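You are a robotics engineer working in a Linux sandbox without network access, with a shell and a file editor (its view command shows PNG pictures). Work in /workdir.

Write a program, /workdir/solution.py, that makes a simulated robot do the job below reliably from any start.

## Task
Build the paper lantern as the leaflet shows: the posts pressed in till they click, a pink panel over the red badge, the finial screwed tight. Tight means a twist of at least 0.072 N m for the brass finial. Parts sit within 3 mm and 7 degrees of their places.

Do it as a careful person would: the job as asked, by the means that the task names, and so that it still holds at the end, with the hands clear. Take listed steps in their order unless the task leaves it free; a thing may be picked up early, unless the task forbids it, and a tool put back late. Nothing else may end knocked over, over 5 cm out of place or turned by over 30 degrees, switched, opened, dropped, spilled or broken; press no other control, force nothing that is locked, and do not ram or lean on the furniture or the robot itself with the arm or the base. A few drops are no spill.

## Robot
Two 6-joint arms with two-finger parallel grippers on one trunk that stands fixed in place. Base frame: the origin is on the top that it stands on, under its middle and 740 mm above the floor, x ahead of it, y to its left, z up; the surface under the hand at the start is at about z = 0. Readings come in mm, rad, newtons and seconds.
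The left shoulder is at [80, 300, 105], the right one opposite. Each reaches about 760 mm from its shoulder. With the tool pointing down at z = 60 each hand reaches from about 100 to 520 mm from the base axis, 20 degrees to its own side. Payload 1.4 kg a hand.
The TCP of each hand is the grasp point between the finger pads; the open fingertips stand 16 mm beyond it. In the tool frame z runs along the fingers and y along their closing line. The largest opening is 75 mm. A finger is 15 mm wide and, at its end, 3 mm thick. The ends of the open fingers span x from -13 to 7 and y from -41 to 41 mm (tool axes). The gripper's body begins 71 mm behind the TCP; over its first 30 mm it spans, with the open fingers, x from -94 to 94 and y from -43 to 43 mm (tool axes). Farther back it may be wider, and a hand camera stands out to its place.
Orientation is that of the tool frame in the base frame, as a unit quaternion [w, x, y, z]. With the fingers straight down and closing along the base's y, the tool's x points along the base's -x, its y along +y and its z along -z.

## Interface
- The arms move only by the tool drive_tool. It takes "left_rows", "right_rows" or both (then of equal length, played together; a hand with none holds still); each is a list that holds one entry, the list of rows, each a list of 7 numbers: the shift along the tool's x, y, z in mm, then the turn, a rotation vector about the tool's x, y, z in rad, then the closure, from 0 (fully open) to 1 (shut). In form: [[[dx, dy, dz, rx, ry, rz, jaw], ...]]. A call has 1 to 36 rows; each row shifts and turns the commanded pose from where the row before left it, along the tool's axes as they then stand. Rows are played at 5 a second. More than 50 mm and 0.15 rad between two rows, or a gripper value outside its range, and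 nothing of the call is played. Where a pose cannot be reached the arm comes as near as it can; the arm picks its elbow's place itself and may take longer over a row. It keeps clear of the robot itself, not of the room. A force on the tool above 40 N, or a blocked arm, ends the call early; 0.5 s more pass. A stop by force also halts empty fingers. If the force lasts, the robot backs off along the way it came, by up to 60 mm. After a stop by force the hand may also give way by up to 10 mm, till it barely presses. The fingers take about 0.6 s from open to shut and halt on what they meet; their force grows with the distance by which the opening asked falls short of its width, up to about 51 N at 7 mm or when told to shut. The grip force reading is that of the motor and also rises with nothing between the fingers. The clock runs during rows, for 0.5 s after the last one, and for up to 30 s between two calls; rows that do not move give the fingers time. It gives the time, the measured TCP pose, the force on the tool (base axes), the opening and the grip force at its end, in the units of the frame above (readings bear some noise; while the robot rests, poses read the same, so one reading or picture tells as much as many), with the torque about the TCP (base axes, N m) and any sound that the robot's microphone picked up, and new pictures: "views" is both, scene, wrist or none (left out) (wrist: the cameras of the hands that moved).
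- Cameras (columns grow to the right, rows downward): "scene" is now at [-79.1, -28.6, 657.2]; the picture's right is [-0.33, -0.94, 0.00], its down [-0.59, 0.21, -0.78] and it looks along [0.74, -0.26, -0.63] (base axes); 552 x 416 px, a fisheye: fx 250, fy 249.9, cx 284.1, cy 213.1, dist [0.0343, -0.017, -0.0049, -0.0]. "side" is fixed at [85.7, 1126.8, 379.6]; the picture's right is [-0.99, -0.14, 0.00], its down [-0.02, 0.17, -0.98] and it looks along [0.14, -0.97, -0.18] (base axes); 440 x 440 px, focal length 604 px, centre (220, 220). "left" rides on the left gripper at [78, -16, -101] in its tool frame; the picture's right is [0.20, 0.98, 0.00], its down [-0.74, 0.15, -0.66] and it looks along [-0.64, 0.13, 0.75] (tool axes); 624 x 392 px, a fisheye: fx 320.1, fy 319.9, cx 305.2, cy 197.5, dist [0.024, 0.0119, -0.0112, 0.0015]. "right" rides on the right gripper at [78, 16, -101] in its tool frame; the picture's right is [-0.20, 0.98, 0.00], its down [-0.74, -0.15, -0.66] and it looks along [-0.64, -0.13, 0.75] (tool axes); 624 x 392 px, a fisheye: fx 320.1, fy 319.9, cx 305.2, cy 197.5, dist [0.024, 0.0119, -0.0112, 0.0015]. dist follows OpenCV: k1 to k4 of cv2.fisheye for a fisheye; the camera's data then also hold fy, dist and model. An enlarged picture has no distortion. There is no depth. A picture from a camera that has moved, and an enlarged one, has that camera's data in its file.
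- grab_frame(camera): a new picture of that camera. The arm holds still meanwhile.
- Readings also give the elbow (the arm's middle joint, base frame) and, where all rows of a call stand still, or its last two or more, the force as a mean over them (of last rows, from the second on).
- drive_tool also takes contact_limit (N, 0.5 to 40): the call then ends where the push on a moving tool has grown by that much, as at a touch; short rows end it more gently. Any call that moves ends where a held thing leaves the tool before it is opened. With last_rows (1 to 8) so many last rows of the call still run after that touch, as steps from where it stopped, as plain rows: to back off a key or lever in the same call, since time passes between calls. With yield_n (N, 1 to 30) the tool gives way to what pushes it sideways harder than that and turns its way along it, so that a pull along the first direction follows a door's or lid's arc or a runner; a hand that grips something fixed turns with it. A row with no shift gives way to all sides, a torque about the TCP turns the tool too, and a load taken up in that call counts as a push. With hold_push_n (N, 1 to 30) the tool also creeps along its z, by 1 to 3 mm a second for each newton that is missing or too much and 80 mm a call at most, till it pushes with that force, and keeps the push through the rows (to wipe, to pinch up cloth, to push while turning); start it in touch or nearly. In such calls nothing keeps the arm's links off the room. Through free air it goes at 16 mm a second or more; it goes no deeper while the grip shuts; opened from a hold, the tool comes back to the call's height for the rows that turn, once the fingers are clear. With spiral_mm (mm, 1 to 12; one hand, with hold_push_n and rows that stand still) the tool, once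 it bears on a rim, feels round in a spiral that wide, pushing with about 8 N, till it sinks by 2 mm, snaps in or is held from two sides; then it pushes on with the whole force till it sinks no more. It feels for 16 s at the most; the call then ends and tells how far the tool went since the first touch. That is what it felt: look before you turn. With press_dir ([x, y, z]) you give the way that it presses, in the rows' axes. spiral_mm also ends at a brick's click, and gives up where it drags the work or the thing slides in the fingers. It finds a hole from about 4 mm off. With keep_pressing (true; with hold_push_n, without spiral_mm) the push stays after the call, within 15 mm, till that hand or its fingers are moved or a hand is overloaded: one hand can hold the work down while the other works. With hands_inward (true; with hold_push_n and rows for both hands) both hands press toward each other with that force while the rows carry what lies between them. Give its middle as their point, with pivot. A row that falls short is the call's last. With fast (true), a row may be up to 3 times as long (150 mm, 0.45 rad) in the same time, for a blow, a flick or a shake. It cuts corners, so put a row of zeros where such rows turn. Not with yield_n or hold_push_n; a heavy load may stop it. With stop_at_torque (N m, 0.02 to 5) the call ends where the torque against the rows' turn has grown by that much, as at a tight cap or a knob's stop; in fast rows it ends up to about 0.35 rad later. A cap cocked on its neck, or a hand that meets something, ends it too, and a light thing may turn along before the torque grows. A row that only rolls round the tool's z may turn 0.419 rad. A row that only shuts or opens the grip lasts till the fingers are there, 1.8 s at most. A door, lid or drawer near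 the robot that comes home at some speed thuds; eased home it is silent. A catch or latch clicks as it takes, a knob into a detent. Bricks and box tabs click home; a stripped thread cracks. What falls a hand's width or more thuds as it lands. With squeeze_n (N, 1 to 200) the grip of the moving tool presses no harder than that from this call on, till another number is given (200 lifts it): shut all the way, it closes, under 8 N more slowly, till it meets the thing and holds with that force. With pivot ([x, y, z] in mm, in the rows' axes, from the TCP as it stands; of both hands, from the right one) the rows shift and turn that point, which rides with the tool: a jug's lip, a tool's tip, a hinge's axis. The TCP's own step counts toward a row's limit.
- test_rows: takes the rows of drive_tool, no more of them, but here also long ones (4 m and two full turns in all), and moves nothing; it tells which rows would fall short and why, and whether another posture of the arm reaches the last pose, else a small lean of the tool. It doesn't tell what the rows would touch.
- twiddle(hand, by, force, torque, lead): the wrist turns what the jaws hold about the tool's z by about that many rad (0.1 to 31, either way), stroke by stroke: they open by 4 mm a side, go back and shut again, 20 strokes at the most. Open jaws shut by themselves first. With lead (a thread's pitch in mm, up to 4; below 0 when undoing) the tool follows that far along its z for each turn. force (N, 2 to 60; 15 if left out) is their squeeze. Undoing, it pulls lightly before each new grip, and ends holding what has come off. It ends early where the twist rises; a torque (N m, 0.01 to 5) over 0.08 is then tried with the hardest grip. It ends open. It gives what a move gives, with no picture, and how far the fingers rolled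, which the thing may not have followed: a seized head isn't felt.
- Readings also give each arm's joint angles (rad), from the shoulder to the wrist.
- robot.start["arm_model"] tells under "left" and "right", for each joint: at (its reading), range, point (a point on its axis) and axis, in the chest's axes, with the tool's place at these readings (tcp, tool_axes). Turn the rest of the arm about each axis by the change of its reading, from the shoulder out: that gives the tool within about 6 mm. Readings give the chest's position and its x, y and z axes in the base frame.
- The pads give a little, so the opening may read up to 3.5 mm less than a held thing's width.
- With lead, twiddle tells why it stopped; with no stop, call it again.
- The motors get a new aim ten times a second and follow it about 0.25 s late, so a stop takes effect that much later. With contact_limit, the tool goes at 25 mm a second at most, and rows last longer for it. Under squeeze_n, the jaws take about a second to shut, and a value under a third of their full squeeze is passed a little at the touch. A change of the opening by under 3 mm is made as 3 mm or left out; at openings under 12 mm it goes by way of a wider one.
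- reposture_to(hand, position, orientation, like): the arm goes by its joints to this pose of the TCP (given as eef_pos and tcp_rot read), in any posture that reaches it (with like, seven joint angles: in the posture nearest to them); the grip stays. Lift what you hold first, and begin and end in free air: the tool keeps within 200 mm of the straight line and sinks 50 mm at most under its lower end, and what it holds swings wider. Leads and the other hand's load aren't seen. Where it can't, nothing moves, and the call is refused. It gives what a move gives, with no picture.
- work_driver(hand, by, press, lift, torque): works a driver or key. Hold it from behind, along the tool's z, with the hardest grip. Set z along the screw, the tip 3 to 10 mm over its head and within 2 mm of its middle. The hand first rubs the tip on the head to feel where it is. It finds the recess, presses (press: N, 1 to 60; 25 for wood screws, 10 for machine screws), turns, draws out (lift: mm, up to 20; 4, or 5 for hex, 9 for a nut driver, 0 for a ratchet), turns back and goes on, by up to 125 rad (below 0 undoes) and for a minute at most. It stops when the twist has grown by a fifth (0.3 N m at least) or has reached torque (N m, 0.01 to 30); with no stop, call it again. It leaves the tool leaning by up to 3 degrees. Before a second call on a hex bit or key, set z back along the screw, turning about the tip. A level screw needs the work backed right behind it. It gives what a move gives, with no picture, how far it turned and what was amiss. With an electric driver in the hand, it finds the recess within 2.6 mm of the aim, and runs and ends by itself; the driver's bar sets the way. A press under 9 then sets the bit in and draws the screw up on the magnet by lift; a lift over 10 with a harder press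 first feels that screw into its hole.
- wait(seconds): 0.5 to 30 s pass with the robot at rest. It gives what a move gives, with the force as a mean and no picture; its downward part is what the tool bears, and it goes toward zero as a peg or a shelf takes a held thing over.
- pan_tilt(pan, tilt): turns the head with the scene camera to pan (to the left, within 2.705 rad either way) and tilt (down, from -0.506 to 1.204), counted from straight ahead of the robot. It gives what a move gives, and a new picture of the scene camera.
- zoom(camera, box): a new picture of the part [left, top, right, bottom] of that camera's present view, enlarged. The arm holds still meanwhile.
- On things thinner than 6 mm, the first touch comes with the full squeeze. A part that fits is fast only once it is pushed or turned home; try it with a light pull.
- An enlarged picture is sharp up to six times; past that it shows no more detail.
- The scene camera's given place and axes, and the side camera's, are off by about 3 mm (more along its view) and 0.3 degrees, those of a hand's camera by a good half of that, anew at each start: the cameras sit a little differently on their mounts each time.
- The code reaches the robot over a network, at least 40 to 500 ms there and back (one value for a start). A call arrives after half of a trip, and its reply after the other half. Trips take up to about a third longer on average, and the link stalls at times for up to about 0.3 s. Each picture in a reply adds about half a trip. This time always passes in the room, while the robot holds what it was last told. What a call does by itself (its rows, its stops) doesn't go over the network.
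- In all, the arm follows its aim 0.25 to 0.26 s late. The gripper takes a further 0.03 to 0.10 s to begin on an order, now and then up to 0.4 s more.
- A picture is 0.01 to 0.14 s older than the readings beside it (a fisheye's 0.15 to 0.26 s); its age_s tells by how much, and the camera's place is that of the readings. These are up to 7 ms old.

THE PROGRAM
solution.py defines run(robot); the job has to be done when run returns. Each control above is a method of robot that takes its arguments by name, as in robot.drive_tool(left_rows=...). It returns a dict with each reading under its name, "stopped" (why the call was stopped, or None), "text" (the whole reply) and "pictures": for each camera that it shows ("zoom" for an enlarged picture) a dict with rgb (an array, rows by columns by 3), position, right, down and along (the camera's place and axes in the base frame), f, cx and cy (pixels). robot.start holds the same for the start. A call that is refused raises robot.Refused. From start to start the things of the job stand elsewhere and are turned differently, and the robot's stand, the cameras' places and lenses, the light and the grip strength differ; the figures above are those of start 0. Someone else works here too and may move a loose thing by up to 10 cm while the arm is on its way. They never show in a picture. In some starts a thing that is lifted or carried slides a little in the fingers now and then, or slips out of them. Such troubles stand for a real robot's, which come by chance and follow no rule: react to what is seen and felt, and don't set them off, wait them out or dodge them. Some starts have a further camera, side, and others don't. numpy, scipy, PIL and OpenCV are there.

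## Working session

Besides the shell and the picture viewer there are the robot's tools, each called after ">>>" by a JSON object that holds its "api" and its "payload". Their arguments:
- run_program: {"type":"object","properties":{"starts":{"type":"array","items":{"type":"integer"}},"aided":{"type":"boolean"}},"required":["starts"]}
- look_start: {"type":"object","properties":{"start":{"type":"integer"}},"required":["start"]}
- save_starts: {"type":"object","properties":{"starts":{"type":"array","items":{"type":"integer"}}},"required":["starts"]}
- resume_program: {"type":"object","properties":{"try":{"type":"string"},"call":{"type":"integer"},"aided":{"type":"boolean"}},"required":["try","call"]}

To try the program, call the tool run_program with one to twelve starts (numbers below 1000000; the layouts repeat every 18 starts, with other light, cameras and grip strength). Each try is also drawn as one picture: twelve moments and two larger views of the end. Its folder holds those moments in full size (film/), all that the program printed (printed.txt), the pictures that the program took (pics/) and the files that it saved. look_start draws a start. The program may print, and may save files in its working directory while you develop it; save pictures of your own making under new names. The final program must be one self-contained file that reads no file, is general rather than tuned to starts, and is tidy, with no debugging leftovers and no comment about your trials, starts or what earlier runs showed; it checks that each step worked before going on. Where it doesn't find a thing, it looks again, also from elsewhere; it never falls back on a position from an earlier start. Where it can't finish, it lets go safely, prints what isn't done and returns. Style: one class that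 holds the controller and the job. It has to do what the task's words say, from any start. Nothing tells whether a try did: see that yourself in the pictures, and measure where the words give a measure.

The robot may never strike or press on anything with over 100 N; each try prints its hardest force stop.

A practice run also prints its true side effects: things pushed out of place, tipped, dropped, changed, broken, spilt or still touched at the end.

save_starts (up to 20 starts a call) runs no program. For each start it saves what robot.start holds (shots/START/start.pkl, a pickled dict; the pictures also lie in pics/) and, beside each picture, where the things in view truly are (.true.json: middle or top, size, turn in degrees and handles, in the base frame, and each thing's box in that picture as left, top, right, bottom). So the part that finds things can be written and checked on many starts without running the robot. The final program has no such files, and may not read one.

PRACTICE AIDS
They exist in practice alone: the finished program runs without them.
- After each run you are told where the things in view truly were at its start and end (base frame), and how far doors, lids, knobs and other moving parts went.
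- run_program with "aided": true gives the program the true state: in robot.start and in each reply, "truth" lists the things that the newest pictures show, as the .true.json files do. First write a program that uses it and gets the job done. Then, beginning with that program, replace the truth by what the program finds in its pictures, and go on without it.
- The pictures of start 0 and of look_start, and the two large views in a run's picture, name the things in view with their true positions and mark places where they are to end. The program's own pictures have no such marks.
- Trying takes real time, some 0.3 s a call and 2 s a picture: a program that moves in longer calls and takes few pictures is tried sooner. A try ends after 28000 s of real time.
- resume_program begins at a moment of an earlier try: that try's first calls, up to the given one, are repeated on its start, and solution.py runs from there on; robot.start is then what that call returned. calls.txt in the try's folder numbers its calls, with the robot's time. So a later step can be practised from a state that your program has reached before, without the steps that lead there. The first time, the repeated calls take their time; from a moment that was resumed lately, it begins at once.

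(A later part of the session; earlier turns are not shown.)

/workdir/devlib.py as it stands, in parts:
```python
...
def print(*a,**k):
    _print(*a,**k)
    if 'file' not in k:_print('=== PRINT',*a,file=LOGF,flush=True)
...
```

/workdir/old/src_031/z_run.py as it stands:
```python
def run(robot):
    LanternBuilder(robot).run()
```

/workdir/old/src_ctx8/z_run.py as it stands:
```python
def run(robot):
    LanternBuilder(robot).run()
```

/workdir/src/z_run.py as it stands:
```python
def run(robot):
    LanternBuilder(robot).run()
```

```bash
cd /workdir && cat > sm.py <<'E'
import sys,glob,re
for d in sorted(glob.glob(f'/workdir/runs/{sys.argv[1]}_*')):
    try:T=open(d+'/log.txt').read()
    except Exception:continue
    print('==',d.split('/')[-1])
    cur=None;n={}
    for l in T.split('\n'):
        m=re.search(r'=== place (.*)',l)
        if m:cur=m.group(1)
        if ' lined ' in l and cur:n[cur]=n.get(cur,0)+1
        if 'placed' in l:cur=None
        if any(k in l for k in('MOVED','PRINT','SHIFT','thud','crack','Traceback')) and 'calls' not in l and 'is built' not in l:print('  ',l[:150])
    print('   retries',{k:v for k,v in n.items() if v>1},'strokes',T.count('STROKE'),'feel',' '.join(re.findall(r'FEEL (\S+ \S+)',T)).replace('28 ','').replace('0 0','0'),'| placed max',max([max(abs(float(x)) for x in m.split()) for m in re.findall(r'placed .*? (\S+ \S+ \S+) \|',T)] or [0]))
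E
python sm.py 033; grep -A1 "placed light" runs/033_start136/log.txt; grep -A14 "=== SHIFT " runs/033_start117/log.txt | cut -c1-220;  grep -B8 -A1 "=== SHIFTED" runs/033_start117/log.txt | cut -c1-220
```

```text
== 033_start111
   #27 t67 === MOVED light 2.1 -2.2 -2.7 | 0.1 0.1 0.0
   #172 t377 === MOVED pink panel 1 0.0 -0.1 0.0 | -2.1 -0.0 -0.3
   #196 t437 === MOVED pink panel 2 0.1 -0.5 -0.0 | -1.8 -0.0 -0.2
   #221 t498 === MOVED green panel 3 0.1 -0.5 0.0 | -2.2 -0.0 -0.0
   #232 t518 === MOVED green panel 3 -0.6 0.2 -2.3 | 0.1 0.7 0.3
   #258 t575 === MOVED green panel 4 0.0 -0.3 -0.0 | -2.0 -0.0 -0.2
   #319 t703 === MOVED roof -1.0 0.0 -3.0 | 0.0 0.6 0.2
   #334 t744 === MOVED finial 3.6 -3.3 1.7 | -0.3 -0.0 0.3
   === PRINT the finial is not where it was
   #357 t828 === MOVED finial -1.4 -0.3 -3.0 | 0.0 -0.8 -0.1
   retries {'post 1': 2, 'post 2': 2, 'green panel 3': 2} strokes 26 feel 0.106 0.001 0.099 29.5 0.252 29.5 0.228 | placed max 0.6
== 033_start114
   #190 t365 === MOVED pink panel 2 -0.0 -0.5 -0.0 | -1.6 -0.0 -0.2
   #214 t422 === MOVED green panel 3 -0.1 -0.5 0.0 | -2.1 0.0 -0.0
   #240 t468 === MOVED green panel 4 0.3 0.7 -0.0 | -1.9 0.0 0.0
   #251 t485 === MOVED green panel 4 -0.5 -0.2 -2.6 | 0.1 -0.0 0.1
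   #314 t598 === MOVED finial -1.1 8.1 -1.5 | -1.4 -0.3 -0.6
   retries {} strokes 25 feel 0.129 0.120 0.123 29.5 0.155 29.5 0.164 | placed max 0.5
== 033_start117
   #29 t62 === MOVED light -1.0 0.7 2.2 | 0.1 0.2 -0.3
   #129 t221 === SHIFT left post 1 -25.5 25.5 0.0 | 0.0 -0.0 -22.0
   #144 t250 === MOVED base 2.3 -3.0 -0.0 | 0.0 0.0 3.7
   #144 t250 === SHIFTED -8.1 13.6 0.0 | -0.0 0.0 -5.0
   #158 t276 === MOVED post 4 2.0 0.0 3.5 | -0.2 -0.4 -0.0
   #175 t307 === MOVED pink panel 1 -0.1 0.5 0.0 | -1.9 -0.0 -0.1
   #202 t358 === MOVED pink panel 2 -0.1 0.3 0.0 | -1.9 -0.0 -0.2
   #231 t412 === MOVED green panel 3 -0.1 0.5 0.0 | -2.1 -0.0 -0.1
   #240 t428 === MOVED green panel 3 -4.2 0.3 -3.1 | 0.2 2.2 0.6
   #253 t459 === MOVED green panel 4 -0.1 0.6 0.0 | -2.0 0.0 0.2
   #277 t505 === MOVED frame -2.0 -1.0 -0.2 | 0.1 0.2 0.1
   #333 t612 === MOVED finial 2.3 -1.5 1.0 | -0.2 -0.2 -0.1
   retries {'post 2': 2} strokes 26 feel 0.110.160.156 | placed max 0.7
== 033_start121
   #47 t93 === MOVED light 1.7 0.9 2.3 | 0.6 -1.1 -0.0
   #164 t280 === MOVED pink panel 1 -0.3 -0.9 0.0 | -1.9 0.0 0.1
   #185 t319 === MOVED pink panel 2 -0.2 -0.6 0.0 | -1.9 -0.0 0.1
   #208 t360 === MOVED green panel 3 -0.3 -0.5 0.0 | -2.1 -0.0 0.0
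   #216 t373 === MOVED green panel 3 -4.0 0.7 2.9 | 0.4 1.0 0.1
   #225 t388 === MOVED green panel 3 2.3 -0.1 0.5 | -0.0 -0.8 0.0
   #266 t462 === MOVED green panel 4 0.1 0.2 0.0 | -1.8 0.0 -0.2
   #303 t522 === MOVED frame 0.3 -0.3 0.2 | -0.1 -0.2 -1.6
   #334 t567 === MOVED roof -4.1 0.1 -4.1 | 0.0 0.8 0.2
   #349 t600 === MOVED finial 1.9 -3.1 3.6 | 0.2 0.1 0.0
   === PRINT the finial has slipped from the fingers
   === PRINT the finial has slipped from the fingers
   #391 t699 === MOVED finial 2.1 -0.7 2.0 | -0.1 -0.3 -0.0
   retries {'post 3': 2, 'green panel 3': 4} strokes 26 feel 0.098 -0.002 0.101 29.5 0.192 29.5 0.280 | placed max 0.4
== 033_start123
   #36 t76 === MOVED light -0.2 -1.7 1.5 | 0.1 0.1 -0.2
   #174 t320 === MOVED pink panel 2 0.2 -0.9 0.0 | -1.8 -0.0 0.5
   #197 t362 === MOVED pink panel 1 -0.0 0.0 0.0 | -1.7 0.0 0.4
   #222 t413 === MOVED green panel 3 0.1 -0.1 0.0 | -2.1 0.0 0.1
   #241 t440 === MOVED green panel 3 2.2 -0.0 0.4 | 0.0 -0.7 -0.0
   #259 t473 === MOVED green panel 4 0.1 0.1 0.0 | -2.1 0.0 -0.6
   #322 t572 === MOVED roof -0.5 0.2 -2.0 | 0.1 0.3 -0.1
   retries {'green panel 3': 2} strokes 25 feel 0.079 0.096 0.115 29.5 0.286 29.5 0.226 | placed max 0.4
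== 033_start126
   === PRINT the light is not where it was
   #161 t271 === MOVED post 4 -2.4 -0.0 0.0 | -0.0 1.3 -0.0
   #172 t290 === MOVED post 4 -12.4 -0.1 1.9 | -0.1 8.9 -0.1
   #182 t312 === MOVED pink panel 1 -0.0 -0.1 0.0 | -1.9 0.0 0.2
   #193 t328 === MOVED pink panel 1 -1.9 -0.2 0.7 | -0.1 0.4 0.2
   #206 t355 === MOVED pink panel 2 -0.1 -0.1 0.0 | -2.0 0.0 0.2
   #215 t368 === MOVED pink panel 2 -1.4 0.1 2.8 | -0.0 0.7 0.1
   #223 t382 === MOVED pink panel 2 5.2 -0.1 0.4 | -0.0 -3.0 -0.0
   #232 t399 === MOVED pink panel 2 5.3 -0.1 0.4 | -0.0 -3.1 -0.0
   #239 t412 === MOVED pink panel 2 5.0 -0.0 0.8 | -0.0 -3.1 -0.0
   #251 t438 === MOVED green panel 3 -0.1 -0.2 0.0 | -2.1 0.0 0.1
   #263 t455 === MOVED green panel 3 0.9 -0.2 -1.9 | -0.1 0.0 -0.4
   #280 t489 === MOVED green panel 4 -0.2 -0.6 -0.0 | -1.7 -0.0 -1.5
   #298 t519 === MOVED green panel 4 4.3 -0.0 1.4 | 0.0 -2.0 -0.1
   #349 t608 === MOVED roof -2.1 0.1 -2.4 | 0.2 0.4 -0.3
   #363 t636 === MOVED finial 3.2 4.1 2.3 | 0.5 0.1 -0.0
   #384 t677 === MOVED finial -3.3 -0.5 3.2 | -0.2 -0.4 -0.1
   retries {'post 4': 3, 'pink panel 2': 4, 'green panel 4': 2} strokes 28 feel 0.119 0.080 0.101 29.5 0.207 29.5 0.247 | placed max 0.5
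== 033_start127
   #35 t72 === MOVED light -2.9 -2.9 1.9 | 0.0 0.3 0.5
   #157 t276 === MOVED pink panel 1 -0.1 -0.4 0.0 | -2.0 -0.0 0.2
   #180 t320 === MOVED pink panel 2 -0.1 -0.4 0.0 | -2.0 0.0 0.0
   #202 t362 === MOVED green panel 3 -0.1 -0.4 0.0 | -2.0 -0.0 -0.1
   #213 t380 === MOVED green panel 3 0.2 0.5 2.4 | 0.2 0.4 -0.2
   #229 t413 === MOVED green panel 4 0.2 0.2 0.0 | -1.8 0.0 -0.2
   #237 t427 === MOVED green panel 4 -2.3 -0.2 0.3 | 0.0 0.4 -0.2
   #262 t473 === MOVED frame -0.6 0.2 0.1 | 0.0 -0.0 1.4
   #300 t545 === MOVED finial 3.6 -2.2 2.4 | 0.1 -0.1 -0.0
   retries {} strokes 26 feel 0.103 0.023 0.111 29.5 0.026 0.131.0.150 31.0.167 | placed max 0.4
== 033_start130
   #35 t81 === MOVED light 5.5 -5.9 -3.8 | 0.2 0.1 0.2
   #46 t99 === MOVED light 2.6 -2.3 -3.8 | 1.6 1.6 0.2
   #175 t332 === MOVED pink panel 1 -0.2 0.2 0.0 | -1.8 0.0 0.2
   #223 t433 === MOVED green panel 3 0.0 0.0 0.0 | -2.3 0.0 0.1
   #239 t454 === MOVED green panel 3 -1.9 -0.1 0.9 | -0.0 0.6 -0.0
   #247 t470 === MOVED green panel 3 2.4 -0.0 0.5 | 0.0 -0.9 -0.0
   #250 t474 === MOVED green panel 3 2.2 -0.1 -1.6 | 0.0 -0.6 0.0
   #264 t504 === MOVED green panel 4 0.1 0.5 -0.0 | -2.2 0.0 -0.8
   retries {'green panel 3': 2, 'roof': 2} strokes 27 feel 0.075 0.169 0.121 0.109 29.5 0.226 29.5 0.256 | placed max 0.6
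== 033_start131
   #28 t69 === MOVED light -1.5 -2.1 1.7 | 0.1 -0.0 0.1
   #187 t406 === MOVED pink panel 1 -2.0 0.1 0.3 | -0.1 0.6 -0.1
   #215 t472 === MOVED pink panel 2 -2.1 0.1 -0.5 | -0.1 0.4 -0.2
   #229 t510 === MOVED green panel 3 0.0 -0.4 0.0 | -1.5 0.0 -0.0
   #240 t530 === MOVED green panel 3 -2.3 0.1 0.3 | -0.0 0.1 0.2
   #257 t569 === MOVED green panel 4 -0.1 -0.2 0.0 | -1.6 -0.0 -0.1
   #266 t586 === MOVED green panel 4 -1.7 -0.1 1.8 | -0.1 0.7 0.0
   #296 t658 === MOVED frame -0.0 0.9 2.6 | -0.2 0.0 0.0
   #337 t751 === MOVED finial -2.4 -6.9 -2.1 | 2.0 0.0 -0.2
   retries {'post 1': 2, 'post 4': 2} strokes 24 feel 0.062 0.234 0.246 | placed max 0.8
== 033_start134
   #27 t58 === MOVED light 2.2 -1.5 -2.2 | 0.1 0.3 0.0
   #161 t290 === MOVED pink panel 1 -0.0 0.1 0.0 | -1.7 0.0 0.1
   #189 t347 === MOVED pink panel 2 -0.0 -0.0 0.0 | -1.7 -0.0 -0.1
   #213 t396 === MOVED green panel 3 0.0 0.0 0.0 | -1.8 0.0 -0.2
   #245 t453 === MOVED green panel 4 -0.0 0.2 0.0 | -1.8 -0.0 -0.1
   #285 t531 === MOVED frame -0.4 -1.9 0.7 | -0.1 0.1 -0.6
   #315 t576 === MOVED roof -0.7 -0.1 -3.9 | -0.0 0.5 0.0
   #329 t608 === MOVED finial 0.2 4.8 -2.7 | -0.1 -0.7 -0.5
   #347 t648 === MOVED finial -3.0 -2.2 0.0 | -0.0 -0.0 0.2
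   retries {} strokes 27 feel 0.132 0.272 0.194 | placed max 0.3
== 033_start136
   #46 t92 === MOVED light -2.8 -0.0 -0.5 | -0.0 0.1 0.1
   #191 t349 === MOVED pink panel 1 0.1 -0.1 0.0 | -1.9 0.0 -0.1
   #219 t406 === MOVED pink panel 2 -0.0 0.0 0.0 | -3.1 0.0 -0.0
   #247 t454 === MOVED green panel 3 0.1 -0.4 0.0 | -1.6 0.0 -0.0
   #259 t474 === MOVED green panel 3 -1.6 -0.5 2.1 | -0.1 -0.6 0.1
   #269 t492 === MOVED green panel 3 5.6 0.5 0.2 | 0.2 -0.8 -0.1
   #281 t514 === MOVED green panel 3 -4.9 -0.1 -1.7 | -0.1 2.4 0.1
   #299 t550 === MOVED green panel 4 -0.1 0.1 0.0 | -1.9 0.0 0.1
   #338 t617 === MOVED frame -0.7 0.8 0.1 | 0.2 0.3 1.9
   #365 t657 === MOVED roof -2.0 0.4 -2.0 | 0.1 0.6 -0.1
   #377 t684 === MOVED finial 2.7 3.0 -0.4 | -0.2 0.2 0.0
   retries {'green panel 3': 3} strokes 25 feel 0.112 0.160.188 | placed max 0.4
#70 t128 placed light -0.2 0.1 -0.2 | -0.0 -0.0 0.0
   truth light [316.0, -50.0, 38.0] -91.0 0 est 314.7 -50.4 37.3 -6.0 0.0
#129 t221 === SHIFT left post 1 -25.5 25.5 0.0 | 0.0 -0.0 -22.0
   truth base [289.0, 228.0, 13.0] -109.0 0 est 288.9 225.8 13.0 -108.8 0.0
   #130 t232 l move 6 at 261.7 229.0 237.0 qerr -8.5 -5.2 7.6 -7.9 -5.8 -6.1 way [-1 -1 -1  1  1 -1] trim 0.7 2.3 -4.1 0.4 0.5 0.9 off -0.2 -1.2 -0.7 F -1.6 2.3 -3.2 w 40.0
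   #131 t233 l move 5 at 240.2 237.6 218.8 qerr -8.2 -4.8 6.1 0.2 -1.1 -0.6 way [-1 -1  1 -1 -1 -1] trim 0.4 1.4 -2.5 0.2 0.3 0.5 off -1.7 -0.9 -1.0 F 1.9 2.4 1.3 w 40.0
   #132 t236 l move 7 at 279.3 181.5 93.0 qerr -14.7 -0.9 6.7 -5.6 -12.2 -9.3 way [-1 -1  1 -1 -1 -1] trim 0.3 0.8 -1.5 0.1 0.2 0.3 off -1.3 -1.7 -1.5 F 2.2 -1.1 2.3 w 40.0
   #133 t236 see left camera base True sc 0.82 sh 2491 su 4 d 0.5 -0.9 -0.1 | -0.1 0.0 0.0 cpu 0.14
   #134 t238 l move 7 at 314.3 171.0 58.8 qerr -5.8 4.1 4.3 -2.5 -8.6 -8.7 way [ 1  1  1 -1  1  1] trim 0.3 0.8 -1.5 0.1 0.2 0.3 off -1.0 -0.1 -2.3 F -1.5 -1.2 1.9 w 40.0
   #135 t238 see left camera post 1 True sc 0.68 sh 929 su 1 d 0.4 -0.1 0.0 | -0.0 0.1 0.8 cpu 0.19
   #136 t240 l move 1 at 314.8 173.1 58.2 qerr 0.3 -0.1 10.1 -6.1 -6.9 3.4 way [ 1  1 -1  1 -1 -1] trim 3.2 -1.2 -3.6 1.4 4.5 4.7 off -0.9 2.1 -2.8 F -2.3 2.4 -0.7 w 40.0
   #137 t240 l move 1 at 315.8 170.8 60.6 qerr 0.8 1.5 0.6 -1.8 1.8 -0.9 way [ 1  1 -1  1  1 -1] trim 3.0 -1.2 -8.7 4.4 7.9 3.0 off 0.1 -0.2 -0.4 F -2.9 0.4 -1.0 w 40.0
   #139 t246 l move 16 at 317.8 181.6 60.9 qerr -9.6 -19.4 -7.9 54.2 -17.1 -28.3 way [ 1  1 -1  1  1  1] trim 3.0 -1.2 -8.7 4.4 7.9 3.0 off -8.0 1.1 0.4 F -11.0 -0.3 5.6 w 17.6
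   #140 t247 l move 1 at 317.4 181.7 61.0 qerr 0.0 -1.0 -0.6 3.1 0.0 0.0 way [ 1  1 -1  1  1  1] trim 3.0 -1.2 -8.7 4.4 7.9 3.0 off -0.4 0.1 0.1 F -2.2 -0.3 0.5 w 17.6
   #142 t250 l move 7 at 290.2 202.8 96.9 qerr -10.1 -6.3 4.0 -10.4 -5.8 -7.9 way [ 1 -1 -1  1  1  1] trim 3.0 -1.2 -8.7 4.4 7.9 3.0 off 0.4 -2.0 1.1 F 0.1 -1.6 -2.0 w 39.6
   #144 t250 see scene base True sc 0.71 sh 1050 su 7 d 1.9 -3.3 -0.1 | 0.0 -0.0 3.7 cpu 0.34
   #144 t250 see left camera base True sc 0.79 sh 2597 su 3 d 0.2 -0.6 0.1 | 0.0 0.0 0.2 cpu 0.11
   #142 t250 l move 7 at 290.2 202.8 96.9 qerr -10.1 -6.3 4.0 -10.4 -5.8 -7.9 way [ 1 -1 -1  1  1  1] trim 3.0 -1.2 -8.7 4.4 7.9 3.0 off 0.4 -2.0 1.1 F 0.1 -1.6 -2.0 w 39.6
   #144 t250 see scene base True sc 0.71 sh 1050 su 7 d 1.9 -3.3 -0.1 | 0.0 -0.0 3.7 cpu 0.34
   #144 t250 see left camera base True sc 0.79 sh 2597 su 3 d 0.2 -0.6 0.1 | 0.0 0.0 0.2 cpu 0.11
   #144 t250 see scene base True sc 0.71 sh 1050 su 2 d 1.9 -3.4 -0.1 | 0.0 -0.0 3.7 cpu 0.49
   #144 t250 see left camera base True sc 0.80 sh 2597 su 2 d 0.1 -0.5 0.1 | 0.0 0.0 0.2 cpu 0.11
   #144 t250 see left camera base True sc 0.81 sh 2599 su 2 d 2.2 -4.0 0.1 | 0.0 0.0 3.9 cpu 0.40
   #144 t250 see scene base True sc 0.68 sh 1060 su 2 d -0.3 0.5 -0.1 | 0.0 -0.0 -0.1 cpu 0.08
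#144 t250 === MOVED base 2.3 -3.0 -0.0 | 0.0 0.0 3.7
#144 t250 === SHIFTED -8.1 13.6 0.0 | -0.0 0.0 -5.0
   truth base [306.0, 246.0, 13.0] -126.0 0 est 305.5 243.1 13.1 -125.9 0.0
```

View /workdir/runs/033_start117/film.png

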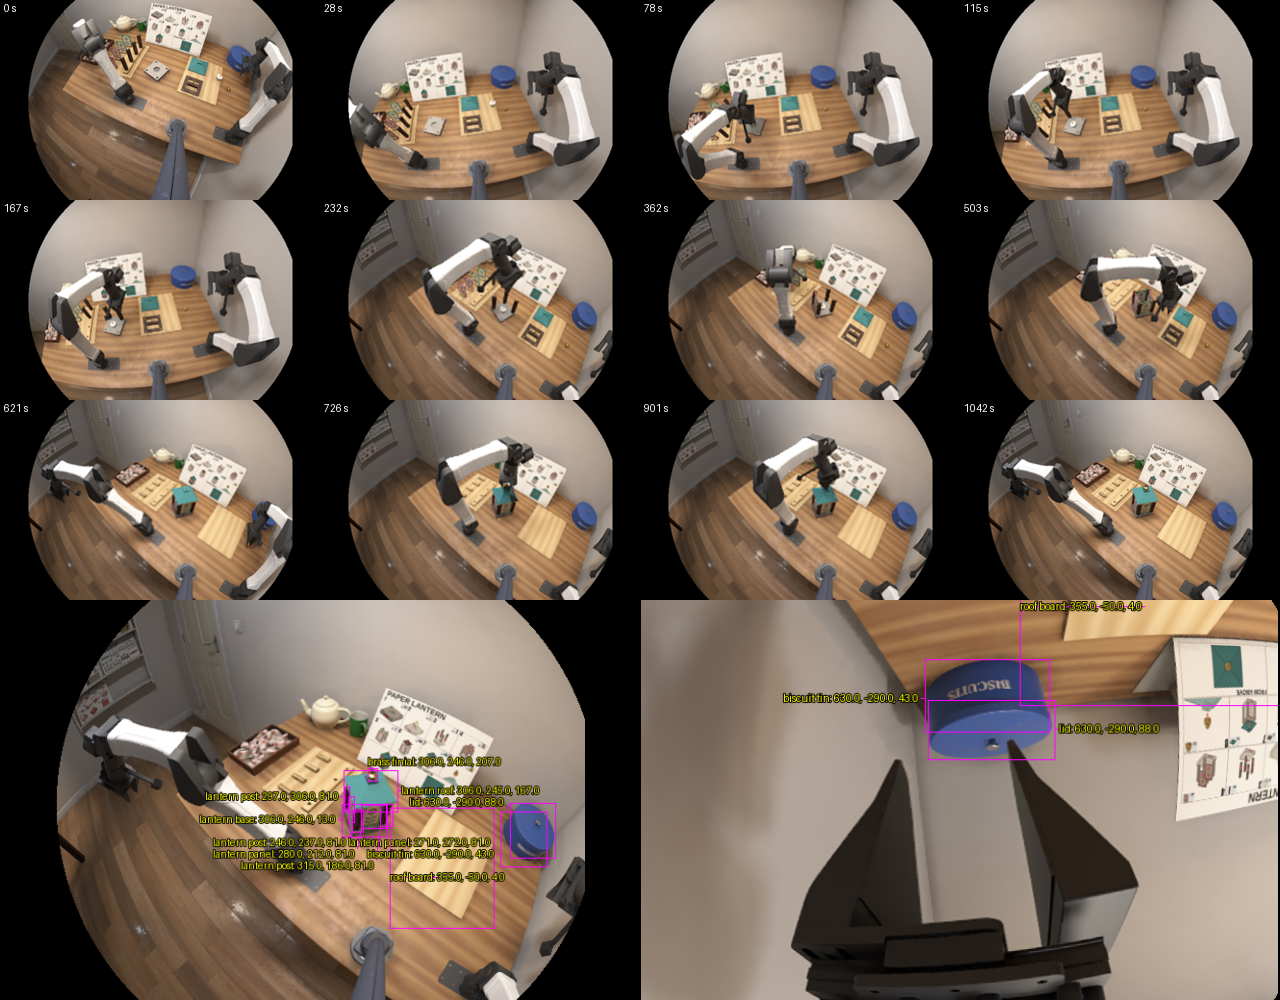

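```bash
cd /workdir && wc -l src/*.py && cat build.sh
```

```text
   104 src/a_geometry.py
   122 src/b_arm.py
   228 src/c_parts.py
   246 src/d_vision.py
   186 src/e_core.py
   125 src/f_see.py
   201 src/g_move.py
    72 src/h_plan.py
    72 src/i_hand.py
   258 src/j_place.py
   221 src/k_find.py
   234 src/l_finial.py
    56 src/l_shift.py
    99 src/m_job.py
     2 src/z_run.py
  2226 total
#!/bin/bash
# build.sh [dev-tail]  : concatenates the sources
cd /workdir
python - "$@" <<'PY'
import glob,sys
s=''
for f in sorted(glob.glob('src/[a-y]_*.py')):
    t=open(f).read().strip('\n')
    s+=('' if not s else '\n\n' if t.startswith(' ') else '\n\n\n')+t
for f in (['devlib.py']+sys.argv[1:] if sys.argv[1:] else ['src/z_run.py']):s+='\n\n\n'+open(f).read().strip('\n')
open('solution.py','w').write(s+'\n');compile(s,'solution.py','exec')
PY
```

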